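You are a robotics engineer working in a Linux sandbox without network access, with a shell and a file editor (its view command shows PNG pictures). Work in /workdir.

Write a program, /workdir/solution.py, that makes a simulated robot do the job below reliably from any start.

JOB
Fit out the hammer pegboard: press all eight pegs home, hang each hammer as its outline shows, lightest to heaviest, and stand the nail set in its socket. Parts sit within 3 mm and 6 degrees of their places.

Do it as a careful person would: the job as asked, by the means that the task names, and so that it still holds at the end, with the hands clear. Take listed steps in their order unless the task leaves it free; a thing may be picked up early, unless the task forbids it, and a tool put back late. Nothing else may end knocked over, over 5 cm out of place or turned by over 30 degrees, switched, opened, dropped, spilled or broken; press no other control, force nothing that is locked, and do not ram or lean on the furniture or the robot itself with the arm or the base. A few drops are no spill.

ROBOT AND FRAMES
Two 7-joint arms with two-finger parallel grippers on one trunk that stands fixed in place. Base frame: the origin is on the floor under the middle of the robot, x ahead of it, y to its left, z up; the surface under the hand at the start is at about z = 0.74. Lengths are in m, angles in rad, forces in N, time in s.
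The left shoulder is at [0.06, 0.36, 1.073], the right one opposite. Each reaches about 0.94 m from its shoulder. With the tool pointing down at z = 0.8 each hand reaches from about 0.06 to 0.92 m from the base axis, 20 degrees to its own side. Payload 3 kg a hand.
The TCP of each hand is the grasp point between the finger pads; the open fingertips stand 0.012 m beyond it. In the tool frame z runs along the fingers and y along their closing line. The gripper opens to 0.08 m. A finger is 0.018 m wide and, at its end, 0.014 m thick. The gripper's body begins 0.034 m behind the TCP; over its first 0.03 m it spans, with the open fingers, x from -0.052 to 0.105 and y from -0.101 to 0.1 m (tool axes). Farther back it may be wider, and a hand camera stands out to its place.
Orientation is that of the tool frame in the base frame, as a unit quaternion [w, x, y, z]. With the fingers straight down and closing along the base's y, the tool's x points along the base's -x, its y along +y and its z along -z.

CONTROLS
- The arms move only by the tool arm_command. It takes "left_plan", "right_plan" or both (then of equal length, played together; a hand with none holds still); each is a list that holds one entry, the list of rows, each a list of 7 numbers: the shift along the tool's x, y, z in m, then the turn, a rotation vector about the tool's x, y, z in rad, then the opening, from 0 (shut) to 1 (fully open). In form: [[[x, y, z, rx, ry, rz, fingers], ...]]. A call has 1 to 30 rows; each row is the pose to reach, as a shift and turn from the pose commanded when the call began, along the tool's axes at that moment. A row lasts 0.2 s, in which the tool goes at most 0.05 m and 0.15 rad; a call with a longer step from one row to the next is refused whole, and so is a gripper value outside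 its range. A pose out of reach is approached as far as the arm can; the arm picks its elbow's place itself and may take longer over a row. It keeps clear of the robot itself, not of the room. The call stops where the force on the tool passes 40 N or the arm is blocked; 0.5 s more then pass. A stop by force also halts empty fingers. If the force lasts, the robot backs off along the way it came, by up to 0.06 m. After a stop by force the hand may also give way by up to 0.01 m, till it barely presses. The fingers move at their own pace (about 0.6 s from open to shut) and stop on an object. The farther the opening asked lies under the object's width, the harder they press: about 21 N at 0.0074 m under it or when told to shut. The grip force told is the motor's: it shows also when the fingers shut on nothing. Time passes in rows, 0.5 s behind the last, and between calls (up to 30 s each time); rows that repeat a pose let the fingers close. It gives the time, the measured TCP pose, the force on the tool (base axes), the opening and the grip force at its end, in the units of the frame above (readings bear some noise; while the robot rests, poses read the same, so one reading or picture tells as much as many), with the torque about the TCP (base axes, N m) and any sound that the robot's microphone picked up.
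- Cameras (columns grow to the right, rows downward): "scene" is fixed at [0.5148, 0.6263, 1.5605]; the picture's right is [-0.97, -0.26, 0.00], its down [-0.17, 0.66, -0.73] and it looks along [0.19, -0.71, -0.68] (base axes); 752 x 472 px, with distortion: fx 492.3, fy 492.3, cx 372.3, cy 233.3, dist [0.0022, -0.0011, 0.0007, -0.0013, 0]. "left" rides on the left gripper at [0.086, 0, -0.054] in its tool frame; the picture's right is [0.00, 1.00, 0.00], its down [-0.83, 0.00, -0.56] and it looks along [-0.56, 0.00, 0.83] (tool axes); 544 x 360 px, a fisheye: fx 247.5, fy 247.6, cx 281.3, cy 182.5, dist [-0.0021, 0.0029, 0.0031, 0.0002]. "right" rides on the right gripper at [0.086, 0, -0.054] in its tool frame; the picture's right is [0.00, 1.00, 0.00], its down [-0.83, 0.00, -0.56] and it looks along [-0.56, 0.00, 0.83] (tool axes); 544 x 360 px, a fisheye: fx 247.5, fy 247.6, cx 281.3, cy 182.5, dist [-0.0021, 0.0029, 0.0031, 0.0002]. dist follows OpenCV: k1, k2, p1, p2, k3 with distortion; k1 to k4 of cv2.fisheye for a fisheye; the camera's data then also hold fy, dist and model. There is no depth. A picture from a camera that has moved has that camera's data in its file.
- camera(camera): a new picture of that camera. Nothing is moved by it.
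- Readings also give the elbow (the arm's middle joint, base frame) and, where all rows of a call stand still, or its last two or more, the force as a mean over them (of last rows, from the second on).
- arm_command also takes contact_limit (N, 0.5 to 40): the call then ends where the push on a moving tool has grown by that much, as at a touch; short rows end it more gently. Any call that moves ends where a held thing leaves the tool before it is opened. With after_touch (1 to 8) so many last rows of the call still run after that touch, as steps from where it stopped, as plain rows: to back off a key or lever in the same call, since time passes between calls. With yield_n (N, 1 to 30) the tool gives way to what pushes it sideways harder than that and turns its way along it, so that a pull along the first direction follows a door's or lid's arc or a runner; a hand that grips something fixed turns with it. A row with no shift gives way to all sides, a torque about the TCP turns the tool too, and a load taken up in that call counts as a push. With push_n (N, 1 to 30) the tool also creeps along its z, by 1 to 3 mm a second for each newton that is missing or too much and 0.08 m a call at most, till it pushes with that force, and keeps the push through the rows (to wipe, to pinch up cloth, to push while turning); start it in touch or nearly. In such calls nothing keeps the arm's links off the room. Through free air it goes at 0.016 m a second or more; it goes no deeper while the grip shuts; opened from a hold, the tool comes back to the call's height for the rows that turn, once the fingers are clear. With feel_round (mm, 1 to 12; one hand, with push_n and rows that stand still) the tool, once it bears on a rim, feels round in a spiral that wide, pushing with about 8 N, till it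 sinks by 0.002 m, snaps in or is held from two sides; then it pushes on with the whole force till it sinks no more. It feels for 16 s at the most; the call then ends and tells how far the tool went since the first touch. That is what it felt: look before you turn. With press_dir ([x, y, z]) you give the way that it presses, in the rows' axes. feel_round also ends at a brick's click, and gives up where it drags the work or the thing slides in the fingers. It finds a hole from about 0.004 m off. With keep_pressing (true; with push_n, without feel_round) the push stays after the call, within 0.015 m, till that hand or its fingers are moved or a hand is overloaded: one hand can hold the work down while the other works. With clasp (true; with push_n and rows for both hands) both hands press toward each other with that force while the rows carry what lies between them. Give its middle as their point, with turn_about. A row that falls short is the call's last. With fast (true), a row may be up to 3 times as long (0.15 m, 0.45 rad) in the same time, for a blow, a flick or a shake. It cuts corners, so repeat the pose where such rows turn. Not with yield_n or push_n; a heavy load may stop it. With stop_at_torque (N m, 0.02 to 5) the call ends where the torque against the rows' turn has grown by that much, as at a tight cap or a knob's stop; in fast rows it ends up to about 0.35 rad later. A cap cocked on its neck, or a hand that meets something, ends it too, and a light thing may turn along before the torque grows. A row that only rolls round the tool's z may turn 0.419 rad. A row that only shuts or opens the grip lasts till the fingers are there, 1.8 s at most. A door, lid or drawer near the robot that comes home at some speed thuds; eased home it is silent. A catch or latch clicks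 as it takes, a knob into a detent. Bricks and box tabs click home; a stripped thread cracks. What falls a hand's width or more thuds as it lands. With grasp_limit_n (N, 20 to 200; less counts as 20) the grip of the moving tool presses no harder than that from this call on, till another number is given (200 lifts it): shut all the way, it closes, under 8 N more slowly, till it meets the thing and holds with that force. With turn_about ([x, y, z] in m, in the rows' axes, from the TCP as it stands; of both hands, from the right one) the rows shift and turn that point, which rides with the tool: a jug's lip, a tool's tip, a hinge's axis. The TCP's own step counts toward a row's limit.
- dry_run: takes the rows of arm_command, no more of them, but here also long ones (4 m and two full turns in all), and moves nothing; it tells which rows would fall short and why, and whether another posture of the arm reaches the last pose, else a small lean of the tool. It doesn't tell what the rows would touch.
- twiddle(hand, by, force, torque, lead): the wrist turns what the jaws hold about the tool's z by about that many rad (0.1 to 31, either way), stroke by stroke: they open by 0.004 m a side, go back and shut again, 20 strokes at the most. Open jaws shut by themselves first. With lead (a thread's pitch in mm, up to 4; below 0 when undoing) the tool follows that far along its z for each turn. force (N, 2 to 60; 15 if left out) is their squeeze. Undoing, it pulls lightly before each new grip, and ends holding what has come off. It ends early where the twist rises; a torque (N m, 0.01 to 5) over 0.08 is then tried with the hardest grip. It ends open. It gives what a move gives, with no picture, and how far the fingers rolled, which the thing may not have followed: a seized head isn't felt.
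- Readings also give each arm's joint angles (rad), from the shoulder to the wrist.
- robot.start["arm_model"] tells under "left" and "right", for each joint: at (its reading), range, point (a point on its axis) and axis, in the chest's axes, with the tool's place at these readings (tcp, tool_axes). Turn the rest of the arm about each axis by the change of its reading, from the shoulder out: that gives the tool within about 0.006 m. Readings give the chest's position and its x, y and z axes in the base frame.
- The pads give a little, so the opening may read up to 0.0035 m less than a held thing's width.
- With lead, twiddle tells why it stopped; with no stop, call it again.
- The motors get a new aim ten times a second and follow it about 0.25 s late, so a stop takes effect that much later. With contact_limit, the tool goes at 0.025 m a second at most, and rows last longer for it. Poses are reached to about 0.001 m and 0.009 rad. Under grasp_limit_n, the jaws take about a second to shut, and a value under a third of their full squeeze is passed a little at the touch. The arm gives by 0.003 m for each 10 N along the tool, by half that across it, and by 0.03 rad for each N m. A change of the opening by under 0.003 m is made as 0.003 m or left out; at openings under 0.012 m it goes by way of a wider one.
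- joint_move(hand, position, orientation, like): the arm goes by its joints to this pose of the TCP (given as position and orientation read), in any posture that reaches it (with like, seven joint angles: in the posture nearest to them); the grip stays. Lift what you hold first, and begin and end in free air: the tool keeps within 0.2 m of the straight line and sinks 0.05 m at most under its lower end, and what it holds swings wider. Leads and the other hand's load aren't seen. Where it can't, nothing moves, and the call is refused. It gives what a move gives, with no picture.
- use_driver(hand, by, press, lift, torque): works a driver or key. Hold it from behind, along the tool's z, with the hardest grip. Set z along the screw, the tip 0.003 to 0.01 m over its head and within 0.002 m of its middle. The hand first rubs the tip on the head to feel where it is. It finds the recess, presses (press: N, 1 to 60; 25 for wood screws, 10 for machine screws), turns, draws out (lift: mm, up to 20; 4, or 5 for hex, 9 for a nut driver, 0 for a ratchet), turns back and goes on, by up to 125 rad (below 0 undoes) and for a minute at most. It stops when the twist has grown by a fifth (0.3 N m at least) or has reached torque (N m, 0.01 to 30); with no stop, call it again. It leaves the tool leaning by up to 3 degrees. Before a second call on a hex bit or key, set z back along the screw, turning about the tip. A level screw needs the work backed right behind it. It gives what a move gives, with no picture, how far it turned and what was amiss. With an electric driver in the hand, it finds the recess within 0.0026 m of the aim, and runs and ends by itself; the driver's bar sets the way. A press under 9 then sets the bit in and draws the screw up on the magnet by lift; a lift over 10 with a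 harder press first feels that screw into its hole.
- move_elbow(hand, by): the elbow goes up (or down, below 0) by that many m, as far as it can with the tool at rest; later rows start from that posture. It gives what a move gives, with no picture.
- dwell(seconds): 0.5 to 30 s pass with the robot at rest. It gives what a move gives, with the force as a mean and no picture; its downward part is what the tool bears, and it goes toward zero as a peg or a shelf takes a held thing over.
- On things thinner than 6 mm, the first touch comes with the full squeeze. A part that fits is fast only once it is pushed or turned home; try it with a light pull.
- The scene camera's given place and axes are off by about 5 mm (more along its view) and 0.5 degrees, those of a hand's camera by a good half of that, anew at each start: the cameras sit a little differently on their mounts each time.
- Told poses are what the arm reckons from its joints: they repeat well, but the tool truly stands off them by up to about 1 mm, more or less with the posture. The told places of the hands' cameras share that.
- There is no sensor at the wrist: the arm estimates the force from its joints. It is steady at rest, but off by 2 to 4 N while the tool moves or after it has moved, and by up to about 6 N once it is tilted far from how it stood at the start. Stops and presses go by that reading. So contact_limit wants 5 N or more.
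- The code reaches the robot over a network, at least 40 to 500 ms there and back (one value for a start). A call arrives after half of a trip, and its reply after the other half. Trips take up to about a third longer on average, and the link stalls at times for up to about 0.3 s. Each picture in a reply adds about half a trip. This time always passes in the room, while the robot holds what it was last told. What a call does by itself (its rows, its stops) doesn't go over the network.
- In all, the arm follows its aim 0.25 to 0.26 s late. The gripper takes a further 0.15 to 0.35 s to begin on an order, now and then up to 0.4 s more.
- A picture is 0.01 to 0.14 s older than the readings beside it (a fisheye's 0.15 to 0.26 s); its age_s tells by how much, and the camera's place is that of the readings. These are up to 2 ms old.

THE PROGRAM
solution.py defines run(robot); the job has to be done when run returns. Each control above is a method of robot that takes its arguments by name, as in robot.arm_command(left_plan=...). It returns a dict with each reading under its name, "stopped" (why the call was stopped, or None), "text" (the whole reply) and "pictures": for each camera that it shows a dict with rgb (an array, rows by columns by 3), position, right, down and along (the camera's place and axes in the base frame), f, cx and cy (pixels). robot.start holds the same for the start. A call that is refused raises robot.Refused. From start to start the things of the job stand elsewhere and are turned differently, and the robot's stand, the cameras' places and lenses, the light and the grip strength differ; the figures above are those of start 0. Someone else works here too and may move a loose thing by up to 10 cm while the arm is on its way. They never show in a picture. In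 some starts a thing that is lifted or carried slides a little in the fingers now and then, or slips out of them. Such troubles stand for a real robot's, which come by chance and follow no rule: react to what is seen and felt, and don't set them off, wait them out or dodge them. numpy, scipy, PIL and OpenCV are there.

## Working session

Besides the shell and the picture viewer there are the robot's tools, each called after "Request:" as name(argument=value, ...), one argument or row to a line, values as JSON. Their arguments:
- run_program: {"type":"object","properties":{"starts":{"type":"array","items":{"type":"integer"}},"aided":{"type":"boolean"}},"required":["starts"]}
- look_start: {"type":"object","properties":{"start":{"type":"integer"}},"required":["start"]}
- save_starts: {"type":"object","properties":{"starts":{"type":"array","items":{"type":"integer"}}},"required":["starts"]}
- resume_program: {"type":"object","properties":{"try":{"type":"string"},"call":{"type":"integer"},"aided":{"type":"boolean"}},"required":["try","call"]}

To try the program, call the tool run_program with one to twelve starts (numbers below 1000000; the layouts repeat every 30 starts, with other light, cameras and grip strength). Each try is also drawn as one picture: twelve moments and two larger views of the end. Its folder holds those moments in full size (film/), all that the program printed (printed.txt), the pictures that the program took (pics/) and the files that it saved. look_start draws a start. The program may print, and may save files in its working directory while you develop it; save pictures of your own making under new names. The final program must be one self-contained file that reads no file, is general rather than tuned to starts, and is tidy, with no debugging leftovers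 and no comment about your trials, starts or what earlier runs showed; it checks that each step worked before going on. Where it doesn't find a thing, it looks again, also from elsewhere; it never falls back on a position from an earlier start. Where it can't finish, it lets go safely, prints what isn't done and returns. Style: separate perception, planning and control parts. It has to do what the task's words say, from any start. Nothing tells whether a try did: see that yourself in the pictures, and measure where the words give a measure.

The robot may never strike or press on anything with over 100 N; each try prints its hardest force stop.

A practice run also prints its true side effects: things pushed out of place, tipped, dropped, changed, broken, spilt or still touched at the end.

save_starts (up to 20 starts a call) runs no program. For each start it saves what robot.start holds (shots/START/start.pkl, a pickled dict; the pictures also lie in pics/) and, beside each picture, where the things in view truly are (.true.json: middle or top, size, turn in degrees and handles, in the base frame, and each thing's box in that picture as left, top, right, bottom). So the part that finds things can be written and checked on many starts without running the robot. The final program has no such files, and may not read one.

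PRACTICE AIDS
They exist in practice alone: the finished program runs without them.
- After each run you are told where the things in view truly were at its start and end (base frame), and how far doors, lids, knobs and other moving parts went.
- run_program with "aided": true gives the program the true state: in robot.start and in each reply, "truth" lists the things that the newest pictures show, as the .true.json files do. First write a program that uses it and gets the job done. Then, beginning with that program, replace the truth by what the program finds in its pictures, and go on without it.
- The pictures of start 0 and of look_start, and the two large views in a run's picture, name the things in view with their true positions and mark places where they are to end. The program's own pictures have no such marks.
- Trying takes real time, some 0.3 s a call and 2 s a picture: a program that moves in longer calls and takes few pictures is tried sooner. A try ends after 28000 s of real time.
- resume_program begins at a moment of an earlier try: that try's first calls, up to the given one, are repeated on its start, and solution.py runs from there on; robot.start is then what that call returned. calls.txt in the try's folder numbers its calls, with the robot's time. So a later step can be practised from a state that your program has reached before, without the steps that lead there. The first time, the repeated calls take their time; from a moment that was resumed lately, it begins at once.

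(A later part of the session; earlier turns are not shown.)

View /workdir/view/a.png

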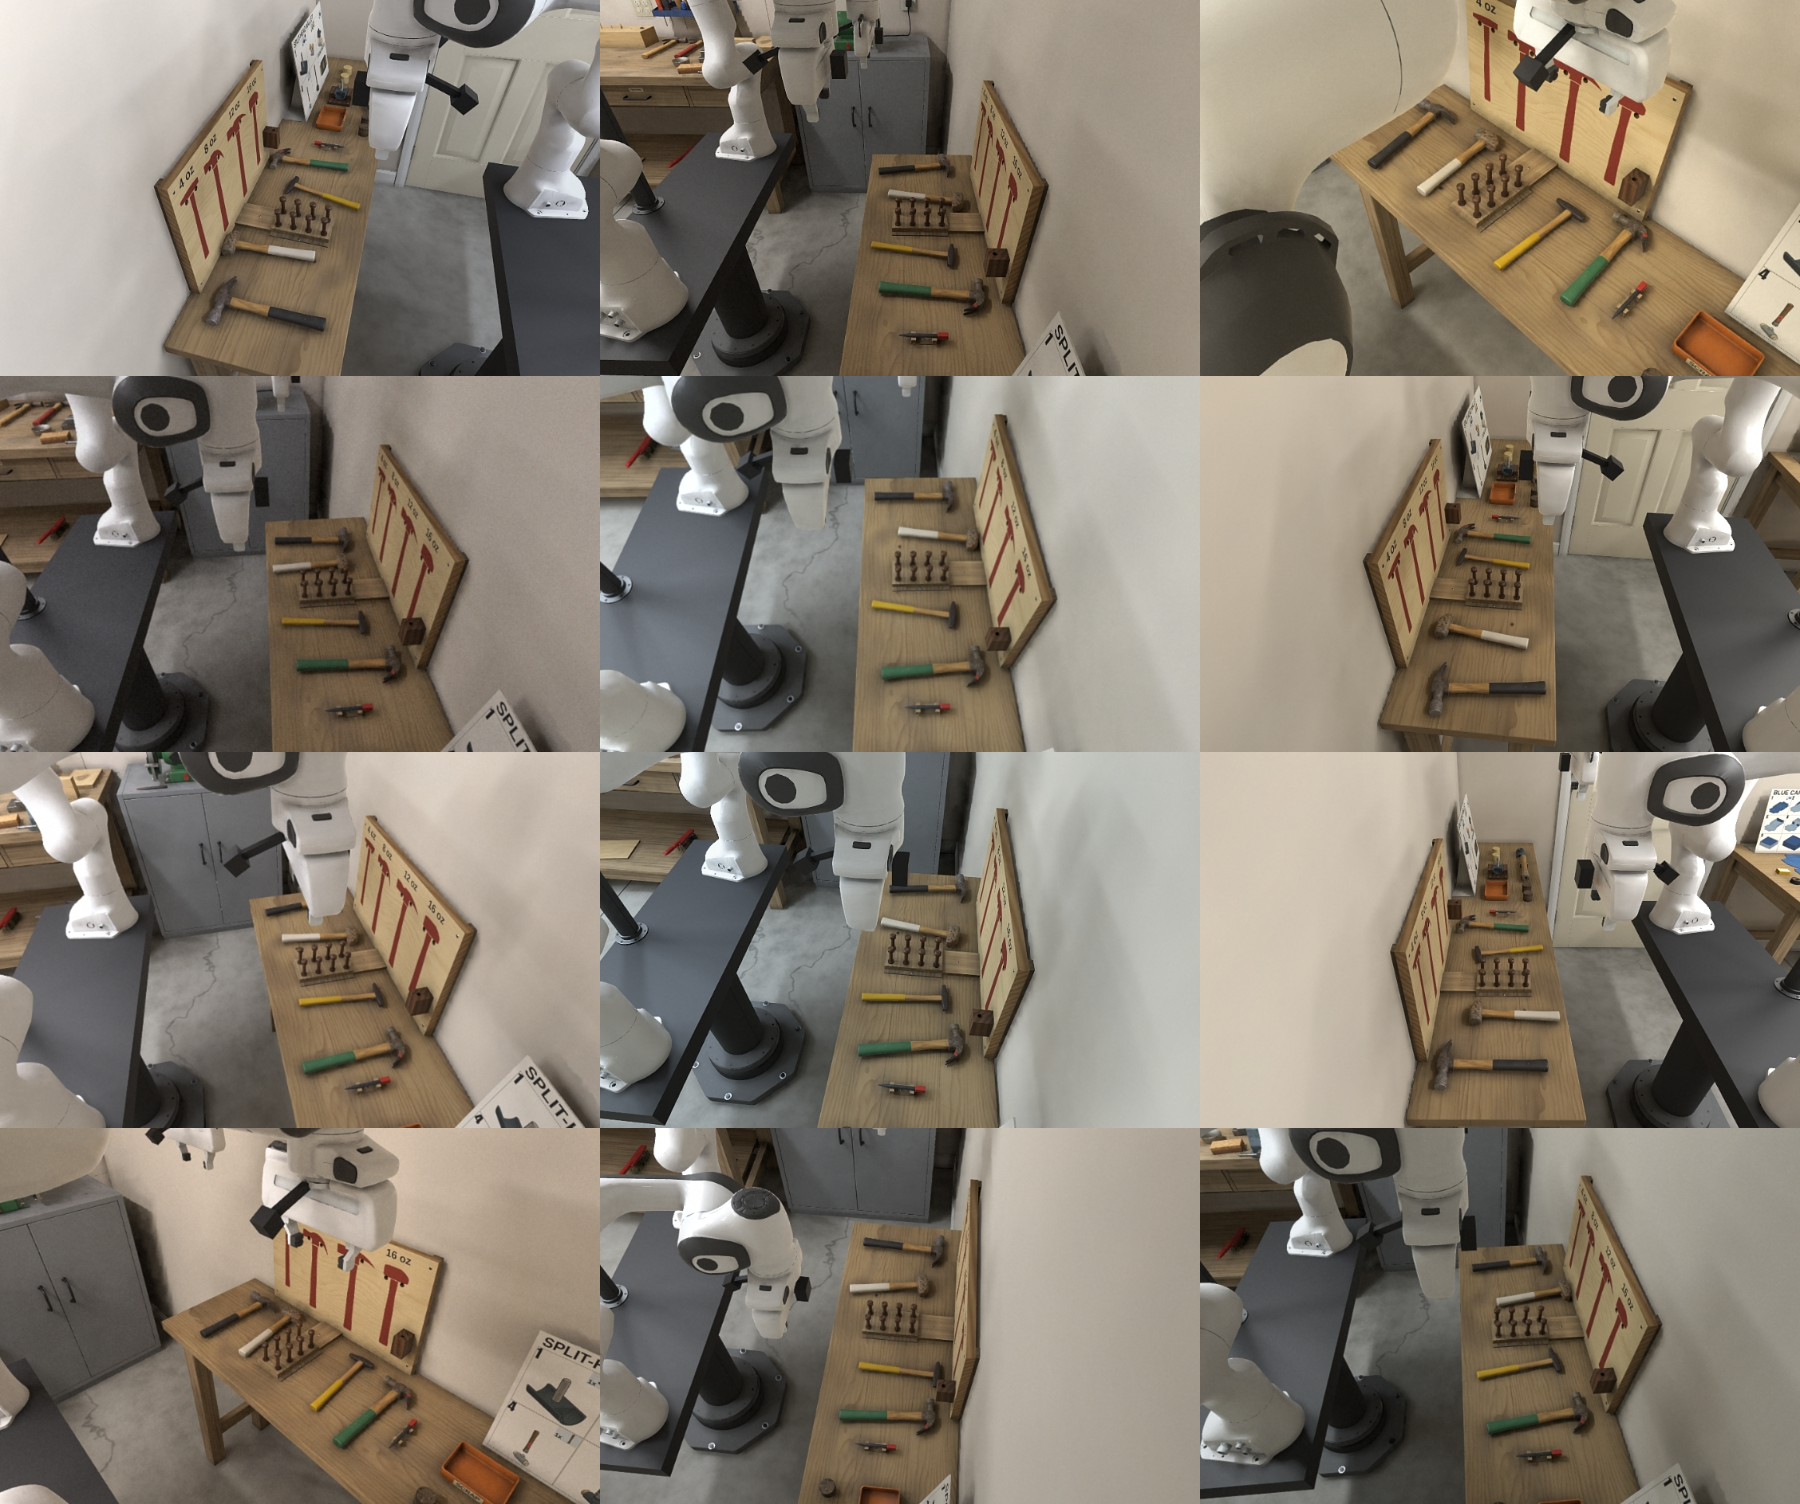

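View /workdir/view/b.png

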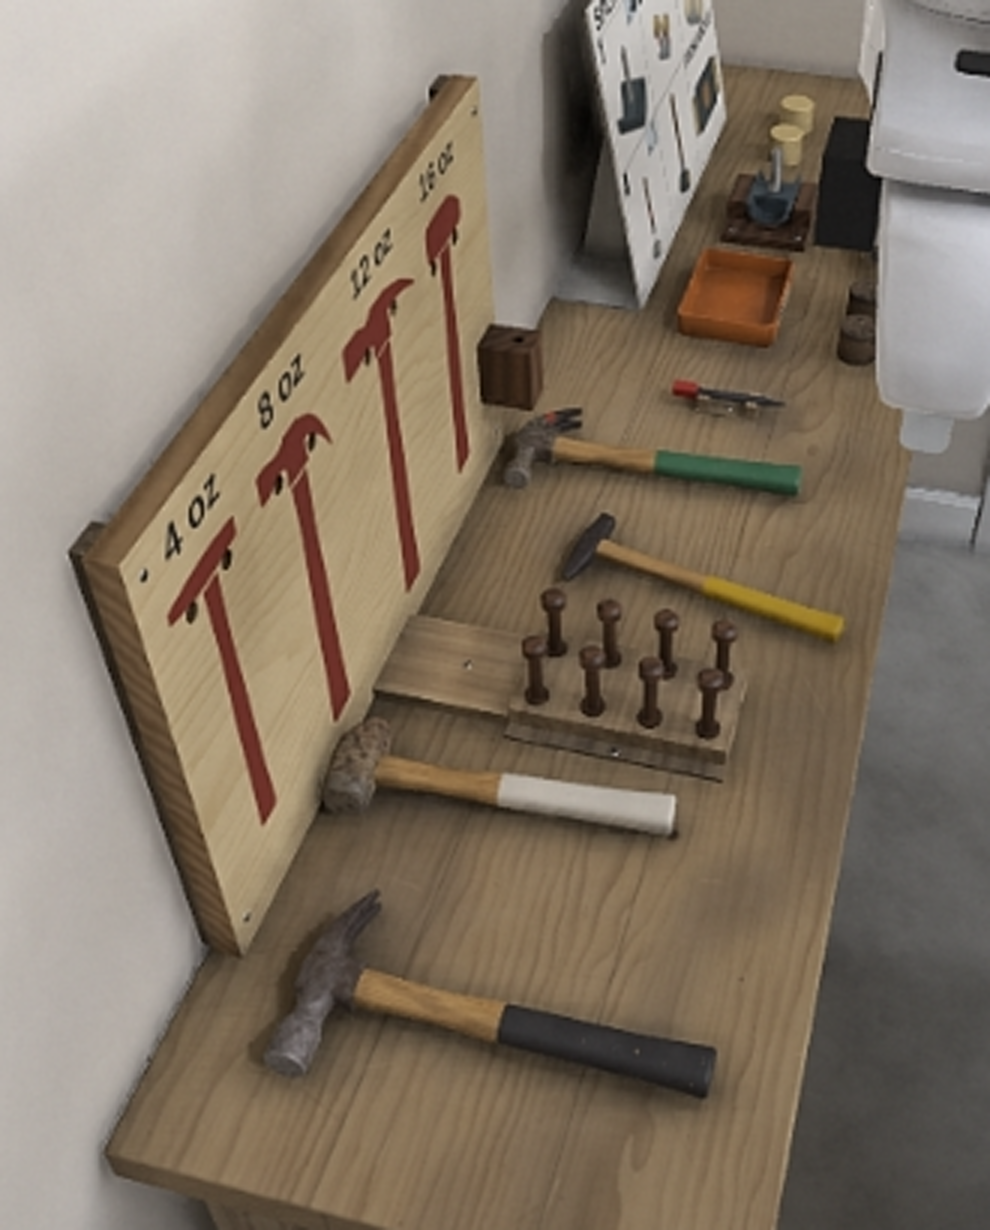

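View /workdir/view/c.png

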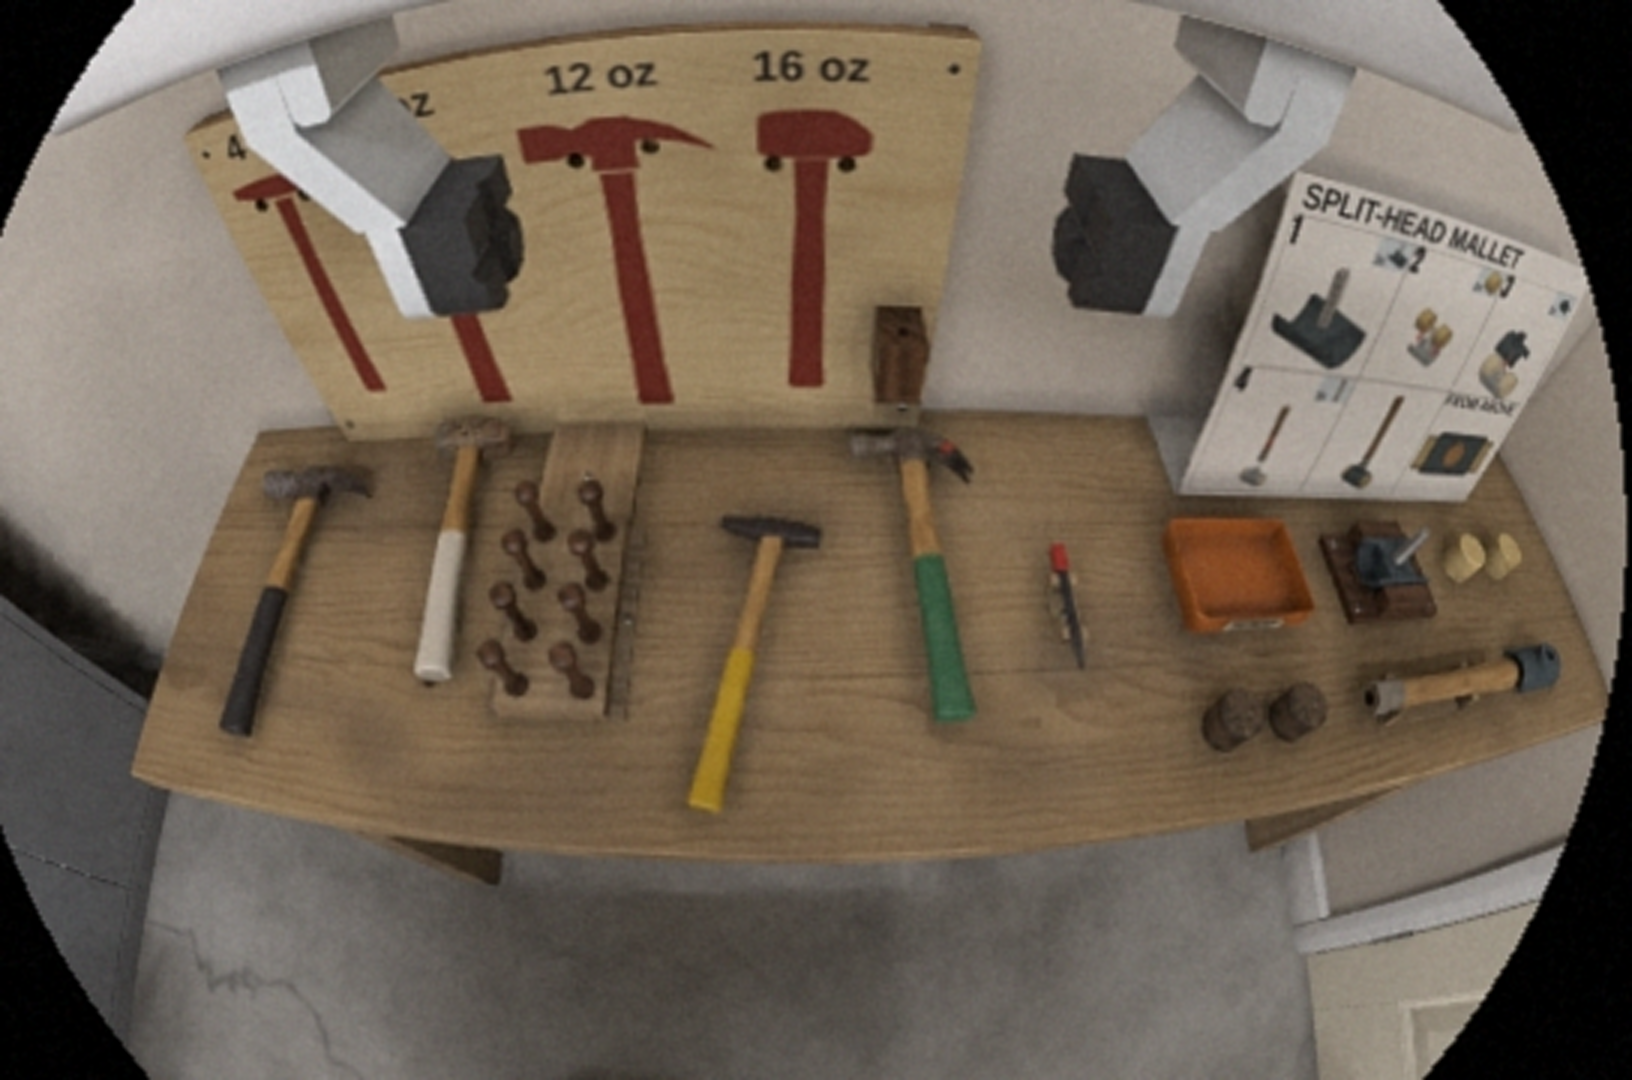

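Request:
save_starts(
  starts=[20,21,22,23,24,25,26,27,28,29],
)

```text
shots/20: start.pkl, pics/000_scene.true.json, pics/000_right.true.json, pics/000_left.true.json
shots/21: start.pkl, pics/000_scene.true.json, pics/000_right.true.json, pics/000_left.true.json
shots/22: start.pkl, pics/000_scene.true.json, pics/000_right.true.json, pics/000_left.true.json
shots/23: start.pkl, pics/000_scene.true.json, pics/000_right.true.json, pics/000_left.true.json
shots/24: start.pkl, pics/000_scene.true.json, pics/000_right.true.json, pics/000_left.true.json
shots/25: start.pkl, pics/000_scene.true.json, pics/000_right.true.json, pics/000_left.true.json
shots/26: start.pkl, pics/000_scene.true.json, pics/000_right.true.json, pics/000_left.true.json
shots/27: start.pkl, pics/000_scene.true.json, pics/000_right.true.json, pics/000_left.true.json
shots/28: start.pkl, pics/000_scene.true.json, pics/000_right.true.json, pics/000_left.true.json
shots/29: start.pkl, pics/000_scene.true.json, pics/000_right.true.json, pics/000_left.true.json
```

```bash
cd /workdir; mkdir -p dev; cat > dev/cam.py <<'EOF'
import numpy as np, cv2, json, pickle
def axes(p): return np.array([p['right'],p['down'],p['along']],float)
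def project(p,P):
    P=np.asarray(P,float); c=(P-np.asarray(p['position']))@axes(p).T
    d=p['dist']
    if p['model']=='fisheye':
        r=np.hypot(c[...,0],c[...,1]); th=np.arctan2(r,c[...,2]); t2=th*th
        td=th*(1+t2*(d[0]+t2*(d[1]+t2*(d[2]+t2*d[3]))))
        s=td/np.maximum(r,1e-12); x=c[...,0]*s; y=c[...,1]*s
    else:
        x0=c[...,0]/c[...,2]; y0=c[...,1]/c[...,2]; r2=x0*x0+y0*y0
        k=1+r2*(d[0]+r2*(d[1]+r2*d[4]))
        x=x0*k+2*d[2]*x0*y0+d[3]*(r2+2*x0*x0); y=y0*k+d[2]*(r2+2*y0*y0)+2*d[3]*x0*y0
    return np.stack([p['f']*x+p['cx'],p['fy']*y+p['cy']],-1)
def ray(p,uv):
    uv=np.asarray(uv,float); x=(uv[...,0]-p['cx'])/p['f']; y=(uv[...,1]-p['cy'])/p['fy']; d=p['dist']
    if p['model']=='fisheye':
        td=np.hypot(x,y); th=td.copy()
        for _ in range(8):
            t2=th*th; th=td/(1+t2*(d[0]+t2*(d[1]+t2*(d[2]+t2*d[3]))))
        s=np.sin(th)/np.maximum(td,1e-12); c=np.stack([x*s,y*s,np.cos(th)],-1)
    else:
        c=np.stack([x,y,np.ones_like(x)],-1); c/=np.linalg.norm(c,axis=-1,keepdims=True)
    return c@axes(p)
def tri(obs):
    A=np.zeros((3,3)); b=np.zeros(3)
    for p,uv in obs:
        d=ray(p,uv); M=np.eye(3)-np.outer(d,d); A+=M; b+=M@np.asarray(p['position'])
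    return np.linalg.solve(A,b)
def load(path):
    p=json.load(open(path.replace('.png','.json'))); p['rgb']=cv2.imread(path)[:,:,::-1].copy(); return p
def start(s): return pickle.load(open(f'/workdir/shots/{s}/start.pkl','rb'))
def ortho(p,o,u,v,nu,nv,res):
    U,V=np.meshgrid(np.arange(nu)*res,np.arange(nv)*res)
    P=np.asarray(o)+U[...,None]*np.asarray(u)+V[...,None]*np.asarray(v)
    uv=project(p,P).astype(np.float32)
    return cv2.remap(p['rgb'],uv[...,0],uv[...,1],cv2.INTER_CUBIC)
def save(n,im): cv2.imwrite(f'/workdir/view/{n}.png',im[:,:,::-1] if im.ndim==3 else im)
EOF
cd dev; python3 -c "
from cam import *
s=start(0); P=s['pictures']
def sc(x,y): return (170+(x+.5)/3-.5,50+(y+.5)/3-.5)
def rt(x,y): return (543-((x+.5)/3-.5),359-((y+.5)/3-.5))
for n,a,b in [('screw TR',(475,111),(954,69)),('screw BL',(247,917),(349,425)),('screw TL',(143,574),(206,154)),('h16 R',(454,237),(846,164)),('h16 L',(434,267),(772,163)),('h12 L',(367,354),(575,160)),('h12R',(394,310),(650,146)),('h4L',(191,611),(261,204)),('sock',(519,339),(902,331)),('tl corner',(120,568),(190,133)),('tr',(478,78),(980,40)),('bl',(243,955),(347,442))]:
    X=tri([(P['scene'],sc(*a)),(P['right'],rt(*b))]); print(n,X.round(4),(project(P['scene'],X)-sc(*a)).round(1))
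"

```

```text
screw TR [ 0.8679 -0.3238  1.0649] [-0.3 -1.5]
screw BL [0.8649 0.1836 0.7684] [-0.4  0.1]
screw TL [0.8656 0.1846 1.0652] [-0.5 -0.2]
h16 R [ 0.869  -0.264   0.9942] [-0.5 -1.4]
h16 L [ 0.8676 -0.2179  0.9958] [-0.4 -1. ]
h12 L [ 0.8675 -0.0932  1.0052] [-0.4 -0.7]
h12R [ 0.8677 -0.1418  1.0096] [-0.7 -1.5]
h4L [0.866  0.1558 1.0121] [-0.6 -0.5]
sock [ 0.8383 -0.3085  0.8793] [-0.6 -1.1]
tl corner [0.8689 0.1962 1.082 ] [-1.4 -1.8]
tr [ 0.8685 -0.3367  1.0848] [-0.2 -1.8]
bl [0.8648 0.1973 0.7457] [-0.1  0.4]
```

```bash
cd /workdir; python3 -c "
import json,pickle
for s in range(20,30):
    seen={}
    for c in ['scene','left','right']:
        d=json.load(open(f'shots/{s}/pics/000_{c}.true.json'))
        for t in d['things']:
            seen[(t['name'],tuple(t['centre']))]=t
    st=pickle.load(open(f'shots/{s}/start.pkl','rb'))
    pegs=[k[1] for k in seen if k[0]=='hammer peg']
    print('start',s,'pegs',len(pegs),min(pegs),max(pegs),[ (t['name'][:5],t['centre'][:2],t['yaw']) for k,t in sorted(seen.items()) if k[0]!='hammer peg'])
"
cd dev; python3 -c "
from cam import *
ims=[]
for s in range(0,30,2):
    P=start(s)['pictures']; ims.append(cv2.rotate(P['right']['rgb'],cv2.ROTATE_180))
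save('a',np.vstack([np.hstack(ims[i*3:i*3+3]) for i in range(5)]))
"
```

```text
start 20 pegs 8 (0.672, -0.039, 0.782) (0.798, 0.009, 0.782) [('black', [0.743, 0.29], -83.0), ('green', [0.761, -0.296], -98.0), ('nail ', [0.734, -0.384], -90.0), ('white', [0.712, 0.125], -80.0), ('yello', [0.704, -0.161], -94.0)]
start 21 pegs 8 (0.622, -0.039, 0.782) (0.748, 0.009, 0.782) [('black', [0.702, 0.281], -90.0), ('green', [0.661, -0.308], -88.0), ('nail ', [0.684, -0.384], -90.0), ('white', [0.723, 0.122], -84.0), ('yello', [0.667, -0.151], -106.0)]
start 22 pegs 8 (0.622, -0.039, 0.782) (0.748, 0.009, 0.782) [('black', [0.711, 0.302], -89.0), ('green', [0.668, -0.311], -89.0), ('nail ', [0.684, -0.384], -90.0), ('white', [0.734, 0.134], -83.0), ('yello', [0.717, -0.146], -86.0)]
start 23 pegs 8 (0.622, 0.061, 0.782) (0.748, 0.109, 0.782) [('black', [0.713, 0.384], -80.0), ('green', [0.685, -0.175], -90.0), ('nail ', [0.684, -0.284], -90.0), ('white', [0.728, 0.228], -95.0), ('yello', [0.664, -0.042], -90.0)]
start 24 pegs 8 (0.672, -0.039, 0.782) (0.798, 0.009, 0.782) [('black', [0.755, 0.263], -99.0), ('green', [0.723, -0.278], -91.0), ('nail ', [0.734, -0.384], -90.0), ('white', [0.711, 0.089], -90.0), ('yello', [0.707, -0.161], -95.0)]
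start 25 pegs 8 (0.622, -0.089, 0.782) (0.748, -0.041, 0.782) [('black', [0.705, 0.21], -85.0), ('green', [0.71, -0.35], -92.0), ('nail ', [0.684, -0.434], -90.0), ('white', [0.713, 0.054], -81.0), ('yello', [0.685, -0.232], -92.0)]
start 26 pegs 8 (0.622, -0.089, 0.782) (0.748, -0.041, 0.782) [('black', [0.72, 0.23], -94.0), ('green', [0.693, -0.335], -90.0), ('nail ', [0.684, -0.434], -90.0), ('white', [0.743, 0.059], -98.0), ('yello', [0.688, -0.207], -97.0)]
start 27 pegs 8 (0.622, -0.039, 0.782) (0.748, 0.009, 0.782) [('black', [0.72, 0.269], -94.0), ('green', [0.687, -0.305], -90.0), ('nail ', [0.684, -0.384], -90.0), ('white', [0.658, 0.116], -80.0), ('yello', [0.663, -0.15], -110.0)]
start 28 pegs 8 (0.622, -0.039, 0.782) (0.748, 0.009, 0.782) [('black', [0.689, 0.275], -89.0), ('green', [0.72, -0.261], -91.0), ('nail ', [0.684, -0.384], -90.0), ('white', [0.723, 0.122], -100.0), ('yello', [0.686, -0.143], -86.0)]
start 29 pegs 8 (0.622, -0.039, 0.782) (0.748, 0.009, 0.782) [('black', [0.685, 0.259], -91.0), ('green', [0.657, -0.299], -90.0), ('nail ', [0.684, -0.384], -90.0), ('white', [0.703, 0.107], -96.0), ('yello', [0.692, -0.161], -81.0)]
```

View /workdir/view/a.png

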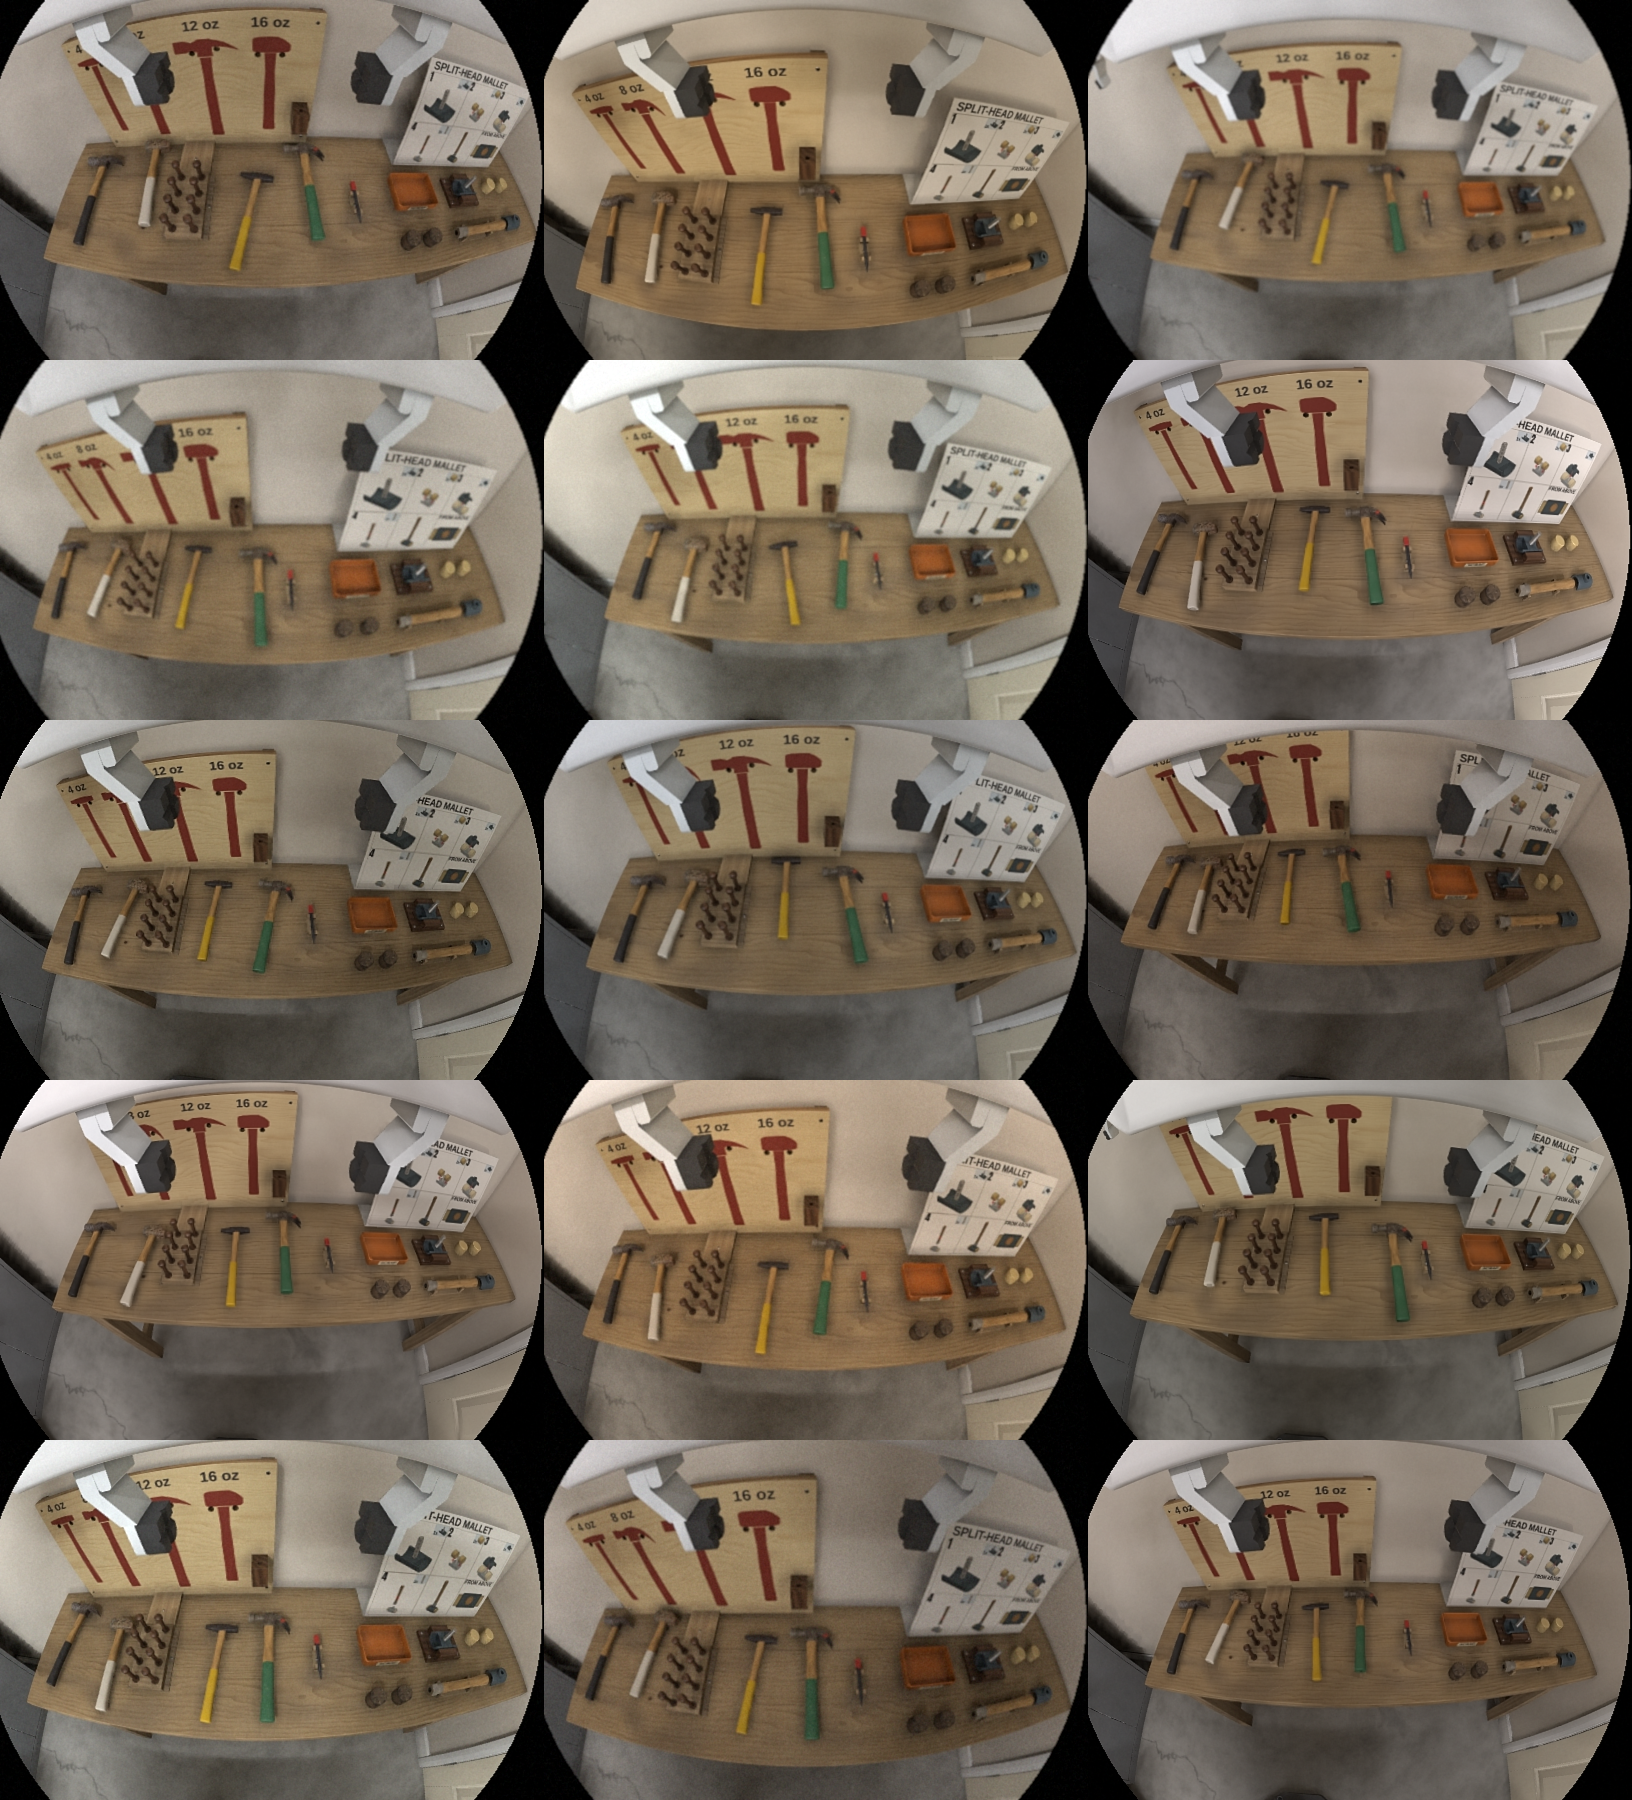

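```bash
cd /workdir/dev; cat > kin.py <<'EOF'
import numpy as np
from scipy.spatial.transform import Rotation as Rot
class Kin:
    def __init__(s,m,chest=(0,0,1.073)):
        s.q0=np.array(m['at']); s.lim=np.array(m['range']); s.pt=np.array(m['point'])+chest
        s.ax=np.array(m['axis']); s.ax/=np.linalg.norm(s.ax,axis=1,keepdims=True)
        s.tcp=np.array(m['tcp'])+chest; s.R0=Rot.from_matrix(np.array(m['tool_axes']).T).as_matrix()
    def fk(s,q):
        R=np.eye(3); t=np.zeros(3); P=[];A=[]
        for i in range(7):
            P.append(R@s.pt[i]+t); A.append(R@s.ax[i])
            k=s.ax[i]; a=q[i]-s.q0[i]; K=np.array([[0,-k[2],k[1]],[k[2],0,-k[0]],[-k[1],k[0],0]])
            Ri=np.eye(3)+np.sin(a)*K+(1-np.cos(a))*K@K
            t=t+R@(s.pt[i]-Ri@s.pt[i]); R=R@Ri
        return R@s.tcp+t,R@s.R0,np.array(P),np.array(A)
    def jac(s,q):
        p,R,P,A=s.fk(q); return np.vstack([np.cross(A,p-P).T,A.T])
    def ik(s,p,R,q,it=100,center=0.0):
        q=np.array(q,float)
        for _ in range(it):
            pp,RR,P,A=s.fk(q); e=np.r_[p-pp,Rot.from_matrix(R@RR.T).as_rotvec()]
            J=np.vstack([np.cross(A,pp-P).T,A.T]); Ji=J.T@np.linalg.inv(J@J.T+1e-4*np.eye(6))
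            dq=Ji@e
            if center:
                mid=s.lim.mean(1); h=(s.lim[:,1]-s.lim[:,0])/2; g=-((q-mid)/h)**7/h
                dq+=center*(np.eye(7)-Ji@J)@g
            elif np.linalg.norm(e)<1e-5: break
            dq*=min(1,0.3/max(np.abs(dq).max(),1e-9))
            q=np.clip(q+dq,s.lim[:,0],s.lim[:,1])
        pp,RR,P,A=s.fk(q); e=np.r_[p-pp,Rot.from_matrix(R@RR.T).as_rotvec()]
        return q,np.linalg.norm(e)
    def margin(s,q): return np.minimum(q-s.lim[:,0],s.lim[:,1]-q)
DOWN=np.array([[-1,0,0],[0,1,0],[0,0,-1.]])
def pitch(a): return Rot.from_rotvec([0,-a,0]).as_matrix()@DOWN
def rz(a): return Rot.from_rotvec([0,0,a]).as_matrix()
EOF
python3 -c "
from kin import *; from cam import *
np.set_printoptions(precision=2,suppress=True,linewidth=200)
m=start(0)['arm_model']; rng=np.random.default_rng(0)
K=Kin(m['right'])
for p in [(0.82,-0.35,1.0),(0.82,-0.2,1.0),(0.82,0,1.0),(0.82,0.2,1.0),(0.87,0.1,1.0),(0.84,-0.3,0.88),(0.7,-0.2,1.0)]:
  for roll in [0]:
    R=pitch(np.pi/2)@rz(roll); out=[]
    for k in range(30):
        q,e=K.ik(np.array(p),R,rng.uniform(K.lim[:,0],K.lim[:,1])*[.5,.5,.5,1,1,1,1],150,0.1)
        if e<2e-3 and not any(np.abs(q-o).max()<0.2 for o in out): out.append(q)
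    print(p,roll)
    for q in sorted(out,key=lambda q:-K.margin(q).min())[:6]:
        _,_,P,_=K.fk(q); print('   ',q,K.margin(q).min().round(2),'elbow',P[3],'wrist',P[4],np.linalg.svd(K.jac(q))[1][-1].round(3))
"

```

```text
(0.82, -0.35, 1.0) 0
(0.82, -0.2, 1.0) 0
    [ 1.09  0.91 -1.01  1.71 -2.7   0.58 -2.77] 0.17 elbow [ 0.25 -0.15  1.23] wrist [ 0.61 -0.17  1.08] 0.156
    [ 1.2   1.1  -1.18  1.68 -2.7   0.49 -2.53] 0.16 elbow [ 0.24 -0.11  1.19] wrist [ 0.61 -0.15  1.07] 0.155
    [ 0.63  0.62 -0.43  1.76 -2.75  0.74 -3.19] 0.11 elbow [ 0.28 -0.24  1.29] wrist [ 0.61 -0.2   1.09] 0.168
(0.82, 0, 1.0) 0
    [ 1.1   1.01 -0.87  1.37 -2.07  0.46 -3.4 ] 0.25 elbow [ 0.25 -0.13  1.2 ] wrist [ 0.61 -0.02  1.09] 0.114
    [-2.05 -1.58  2.    0.9   1.92 -0.41 -0.58] 0.14 elbow [ 0.27 -0.11  1.03] wrist [0.61 0.05 0.93] 0.022
    [ 1.08  1.53 -1.03  0.94  1.72 -0.45 -0.47] 0.12 elbow [ 0.27 -0.11  1.04] wrist [0.61 0.04 0.92] 0.02
    [-0.22  1.12  1.04  1.52 -2.86  1.11  2.08] 0.0 elbow [ 0.37 -0.36  1.17] wrist [ 0.61 -0.08  1.04] 0.144
(0.82, 0.2, 1.0) 0
(0.87, 0.1, 1.0) 0
    [ 0.97  1.65 -1.57  0.76 -0.2   0.22  1.83] 0.08 elbow [ 0.31 -0.15  1.05] wrist [0.66 0.01 1.02] 0.042
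    [-2.17 -1.65  1.56  0.76 -0.18  0.22  1.82] 0.07 elbow [ 0.31 -0.15  1.05] wrist [0.66 0.01 1.02] 0.042
    [ 0.43  1.26  0.38  0.69 -2.34  0.75  2.07] 0.0 elbow [ 0.34 -0.2   1.1 ] wrist [0.66 0.02 1.04] 0.037
(0.84, -0.3, 0.88) 0
    [-2.13 -1.37  2.03  1.64 -2.68  0.69 -2.35] 0.18 elbow [ 0.29 -0.13  1.1 ] wrist [ 0.63 -0.24  0.94] 0.158
    [ 0.89  1.17 -0.93  1.67 -2.74  0.78 -2.56] 0.12 elbow [ 0.31 -0.16  1.15] wrist [ 0.63 -0.25  0.95] 0.16
    [-0.94  1.61  1.26  1.67  2.76  0.79  2.  ] 0.08 elbow [ 0.31 -0.57  1.04] wrist [ 0.63 -0.38  0.92] 0.164
(0.7, -0.2, 1.0) 0
    [ 1.43  0.67 -1.15  2.19 -2.68  0.76 -2.85] 0.19 elbow [ 0.16 -0.15  1.3 ] wrist [ 0.49 -0.17  1.08] 0.162
    [ 1.57  0.99 -1.31  2.15 -2.68  0.63 -2.53] 0.18 elbow [ 0.14 -0.08  1.23] wrist [ 0.49 -0.15  1.07] 0.19
    [-1.56 -1.01  1.82  2.15 -2.69  0.62 -2.51] 0.18 elbow [ 0.14 -0.08  1.22] wrist [ 0.49 -0.15  1.07] 0.191
    [ 1.18  0.44 -0.87  2.22 -2.7   0.87 -3.08] 0.16 elbow [ 0.19 -0.21  1.34] wrist [ 0.49 -0.19  1.09] 0.165
    [ 0.35  0.28 -0.03  2.25 -2.76  0.99 -3.35] 0.1 elbow [ 0.22 -0.31  1.35] wrist [ 0.49 -0.22  1.09] 0.221
    [ 0.02  0.29  0.29  2.25 -2.78  1.02 -3.42] 0.08 elbow [ 0.23 -0.33  1.35] wrist [ 0.49 -0.22  1.08] 0.219
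```

```bash
cd /workdir/dev; cat > sweep.py <<'EOF'
from kin import *; from cam import *
np.set_printoptions(precision=2,suppress=True,linewidth=200)
m=start(0)['arm_model']; rng=np.random.default_rng(0)
def manifold(K,p,R,q,step=0.08,n=400):
    lim=K.lim.copy(); K.lim=lim+np.array([-10,10]); out=[]; prev=None
    q,e=K.ik(p,R,q,200)
    if e<1e-3:
      q0=q.copy()
      for i in range(n):
        v=np.linalg.svd(K.jac(q))[2][-1]
        if prev is not None and v@prev<0: v=-v
        prev=v; q,e=K.ik(p,R,q+step*v,8); out.append(q)
        if i>10 and np.abs((q-q0+np.pi)%(2*np.pi)-np.pi).max()<step: break
    K.lim=lim
    mid=lim.mean(1)
    return [(o-mid+np.pi)%(2*np.pi)-np.pi+mid for o in out]
if __name__=='__main__':
  K=Kin(m['right'])
  for p in [(0.82,-0.35,0.97),(0.82,-0.2,0.97),(0.82,0,0.97)]:
    R=pitch(np.pi/2); print(p)
    for seed in ([0.2,0.6,0,1.7,0,-0.5,0.2],[0.6,0.6,-0.4,1.7,-2.7,0.7,-3]):
        print(' seed')
        for q in manifold(K,np.array(p),R,np.array(seed))[::4]:
            _,_,P,_=K.fk(q)
            if P[3][2]>1.0 and K.margin(q)[:6].min()>-0.15 and q[1]>0: print('   ',q,K.margin(q)[:6].min().round(2),K.margin(q)[6].round(2),'elbow',P[3],'wrist',P[4],np.linalg.svd(K.jac(q))[1][-1].round(3))
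EOF
python3 sweep.py
```

```text
(0.82, -0.35, 0.97)
 seed
 seed
    [ 0.87  0.88 -0.95  1.85 -2.98  0.81 -2.57] -0.12 1.08 elbow [ 0.29 -0.19  1.24] wrist [ 0.61 -0.3   1.04] 0.17
    [ 0.99  1.05 -1.1   1.84 -2.95  0.78 -2.39] -0.09 1.26 elbow [ 0.28 -0.16  1.2 ] wrist [ 0.61 -0.29  1.03] 0.172
    [ 1.07  1.24 -1.23  1.82 -2.92  0.74 -2.19] -0.06 1.46 elbow [ 0.27 -0.13  1.15] wrist [ 0.61 -0.28  1.02] 0.176
    [ 1.13  1.44 -1.34  1.81 -2.9   0.69 -1.98] -0.04 1.67 elbow [ 0.27 -0.11  1.1 ] wrist [ 0.61 -0.27  1.  ] 0.177
    [ 1.17  1.64 -1.44  1.8  -2.89  0.65 -1.76] -0.02 1.89 elbow [ 0.26 -0.1   1.04] wrist [ 0.61 -0.26  0.99] 0.175
    [-1.15  1.77  1.49  1.8   2.89  0.66  1.62] -0.04 0.46 elbow [ 0.26 -0.61  1.  ] wrist [ 0.61 -0.44  0.97] 0.174
    [-1.13  1.56  1.4   1.81  2.9   0.7   1.84] -0.04 0.24 elbow [ 0.27 -0.61  1.06] wrist [ 0.61 -0.43  0.99] 0.178
    [-1.08  1.36  1.3   1.83  2.93  0.75  2.05] -0.06 0.03 elbow [ 0.28 -0.6   1.12] wrist [ 0.61 -0.43  1.01] 0.178
    [-1.01  1.16  1.18  1.84  2.96  0.79  2.25] -0.1 -0.17 elbow [ 0.28 -0.58  1.17] wrist [ 0.61 -0.42  1.03] 0.176
    [-0.91  0.97  1.04  1.85  3.    0.82 -3.84] -0.14 -0.19 elbow [ 0.29 -0.54  1.22] wrist [ 0.61 -0.41  1.04] 0.172
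(0.82, -0.2, 0.97)
 seed
    [ 1.12  1.65 -1.35  1.77  0.37 -0.7   1.25] -0.12 0.82 elbow [ 0.27 -0.11  1.03] wrist [ 0.61 -0.28  0.94] 0.164
 seed
    [ 0.69  0.69 -0.5   1.76 -2.73  0.77 -3.12] 0.13 0.53 elbow [ 0.28 -0.23  1.27] wrist [ 0.61 -0.2   1.06] 0.167
    [ 0.86  0.78 -0.71  1.74 -2.7   0.71 -2.99] 0.16 0.66 elbow [ 0.27 -0.19  1.25] wrist [ 0.61 -0.19  1.06] 0.162
    [ 1.01  0.9  -0.9   1.72 -2.67  0.65 -2.84] 0.19 0.81 elbow [ 0.26 -0.16  1.23] wrist [ 0.61 -0.17  1.05] 0.159
    [ 1.13  1.05 -1.06  1.7  -2.66  0.57 -2.66] 0.21 0.99 elbow [ 0.25 -0.13  1.2 ] wrist [ 0.61 -0.16  1.05] 0.157
    [ 1.21  1.22 -1.2   1.67 -2.66  0.49 -2.46] 0.21 1.19 elbow [ 0.24 -0.1   1.15] wrist [ 0.61 -0.14  1.04] 0.155
    [ 1.26  1.39 -1.32  1.64 -2.68  0.42 -2.24] 0.18 1.4 elbow [ 0.23 -0.08  1.11] wrist [ 0.61 -0.13  1.02] 0.151
    [ 1.29  1.56 -1.42  1.61 -2.73  0.35 -2.01] 0.13 1.64 elbow [ 0.23 -0.08  1.06] wrist [ 0.61 -0.12  1.01] 0.146
    [ 1.3   1.72 -1.51  1.58 -2.8   0.3  -1.77] 0.01 1.88 elbow [ 0.22 -0.08  1.02] wrist [ 0.61 -0.11  0.99] 0.143
    [-0.86  1.58  1.39  1.81  2.97  0.96  1.78] -0.11 0.3 elbow [ 0.33 -0.55  1.06] wrist [ 0.61 -0.29  0.99] 0.179
    [-0.49  0.84  0.83  1.81 -2.99  0.97 -3.81] -0.13 -0.17 elbow [ 0.33 -0.43  1.24] wrist [ 0.61 -0.25  1.04] 0.171
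    [-0.32  0.73  0.63  1.81 -2.93  0.95 -3.68] -0.07 -0.03 elbow [ 0.32 -0.39  1.26] wrist [ 0.61 -0.24  1.05] 0.173
    [-0.13  0.66  0.42  1.8  -2.88  0.92 -3.56] -0.02 0.09 elbow [ 0.32 -0.36  1.28] wrist [ 0.61 -0.24  1.05] 0.176
    [ 0.07  0.63  0.2   1.79 -2.84  0.89 -3.45] 0.02 0.19 elbow [ 0.31 -0.33  1.28] wrist [ 0.61 -0.23  1.05] 0.177
    [ 0.27  0.62 -0.02  1.78 -2.81  0.85 -3.35] 0.06 0.29 elbow [ 0.3  -0.3   1.28] wrist [ 0.61 -0.22  1.06] 0.176
    [ 0.47  0.64 -0.24  1.77 -2.77  0.82 -3.25] 0.09 0.4 elbow [ 0.29 -0.26  1.28] wrist [ 0.61 -0.21  1.06] 0.173
(0.82, 0, 0.97)
 seed
    [ 0.83  1.44 -0.47  0.78  1.29 -0.7  -0.61] -0.13 2.68 elbow [ 0.3  -0.15  1.04] wrist [0.61 0.05 0.9 ] 0.02
    [ 0.92  1.48 -0.69  0.81  1.46 -0.62 -0.55] -0.05 2.62 elbow [ 0.3  -0.14  1.04] wrist [0.61 0.05 0.89] 0.018
    [ 0.99  1.55 -0.9   0.82  1.67 -0.54 -0.54] 0.03 2.62 elbow [ 0.29 -0.13  1.03] wrist [0.61 0.05 0.89] 0.016
    [ 1.02  1.62 -1.05  0.77  1.91 -0.49 -0.63] 0.09 2.71 elbow [ 0.29 -0.13  1.02] wrist [0.61 0.05 0.9 ] 0.015
    [ 1.01  1.67 -1.17  0.69  2.15 -0.47 -0.78] 0.06 2.86 elbow [ 0.29 -0.14  1.01] wrist [0.61 0.06 0.91] 0.014
    [ 0.98  1.7  -1.27  0.59  2.38 -0.47 -0.94] 0.03 2.71 elbow [ 0.3  -0.15  1.01] wrist [0.61 0.07 0.92] 0.009
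    [ 0.91  1.71 -1.27  0.46  2.46 -0.52 -1.04] 0.02 2.61 elbow [ 0.31 -0.16  1.01] wrist [0.61 0.08 0.93] 0.006
    [ 0.87  1.68 -1.07  0.41  2.23 -0.57 -1.01] 0.01 2.64 elbow [ 0.32 -0.17  1.  ] wrist [0.61 0.07 0.92] 0.014
 seed
    [ 0.82  0.88 -0.41  1.4  -2.26  0.69 -3.53] 0.6 0.12 elbow [ 0.28 -0.17  1.22] wrist [ 0.61 -0.03  1.05] 0.13
    [ 0.96  0.95 -0.64  1.38 -2.17  0.59 -3.45] 0.7 0.2 elbow [ 0.27 -0.14  1.2 ] wrist [ 0.61 -0.03  1.05] 0.124
    [ 1.09  1.06 -0.85  1.36 -2.07  0.49 -3.36] 0.67 0.29 elbow [ 0.26 -0.12  1.18] wrist [ 0.61 -0.02  1.06] 0.116
    [ 1.18  1.19 -1.06  1.33 -1.96  0.37 -3.28] 0.54 0.37 elbow [ 0.24 -0.1   1.15] wrist [ 0.61 -0.01  1.06] 0.104
    [ 1.24  1.33 -1.25  1.31 -1.83  0.24 -3.2 ] 0.39 0.45 elbow [ 0.23 -0.09  1.12] wrist [ 0.61 -0.01  1.06] 0.088
    [ 1.28  1.49 -1.44  1.29 -1.69  0.1  -3.14] 0.24 0.51 elbow [ 0.23 -0.08  1.09] wrist [0.61 0.   1.06] 0.068
    [ 1.28  1.64 -1.61  1.28 -1.51 -0.02 -3.13] 0.09 0.52 elbow [ 0.23 -0.08  1.06] wrist [0.61 0.   1.06] 0.051
    [ 1.28  1.75 -1.74  1.31 -1.28 -0.12 -3.21] -0.02 0.43 elbow [ 0.23 -0.08  1.03] wrist [ 0.61 -0.01  1.06] 0.052
    [ 1.28  1.81 -1.79  1.37 -1.04 -0.17 -3.39] -0.08 0.26 elbow [ 0.23 -0.09  1.02] wrist [ 0.61 -0.02  1.06] 0.072
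    [ 1.28  1.83 -1.79  1.42 -0.81 -0.19 -3.6 ] -0.1 0.04 elbow [ 0.23 -0.09  1.01] wrist [ 0.61 -0.04  1.05] 0.099
    [ 1.29  1.84 -1.76  1.47 -0.58 -0.2  -3.82] -0.11 -0.18 elbow [ 0.22 -0.09  1.  ] wrist [ 0.61 -0.06  1.04] 0.122
    [-0.38  1.66  1.46  1.52  3.    1.15  1.7 ] -0.14 0.38 elbow [ 0.38 -0.4   1.03] wrist [ 0.61 -0.09  0.98] 0.145
    [-0.28  1.29  1.15  1.52 -3.    1.15  2.  ] -0.14 0.08 elbow [ 0.38 -0.37  1.13] wrist [ 0.61 -0.08  1.01] 0.144
    [-0.18  1.14  0.98  1.51 -2.87  1.12  2.13] -0.01 -0.06 elbow [ 0.37 -0.35  1.16] wrist [ 0.61 -0.07  1.02] 0.143
    [-0.06  1.01  0.78  1.5  -2.75  1.07  2.26] 0.11 -0.18 elbow [ 0.36 -0.32  1.19] wrist [ 0.61 -0.07  1.03] 0.142
    [ 0.09  0.91  0.57  1.48 -2.64  1.01 -3.91] 0.22 -0.26 elbow [ 0.35 -0.29  1.21] wrist [ 0.61 -0.06  1.03] 0.143
    [ 0.25  0.85  0.35  1.46 -2.55  0.95 -3.81] 0.32 -0.17 elbow [ 0.33 -0.26  1.22] wrist [ 0.61 -0.05  1.04] 0.143
    [ 0.42  0.83  0.12  1.45 -2.46  0.88 -3.73] 0.4 -0.08 elbow [ 0.32 -0.23  1.23] wrist [ 0.61 -0.05  1.04] 0.141
    [ 0.6   0.83 -0.11  1.43 -2.37  0.8  -3.64] 0.49 0.01 elbow [ 0.3  -0.21  1.23] wrist [ 0.61 -0.04  1.05] 0.138
```

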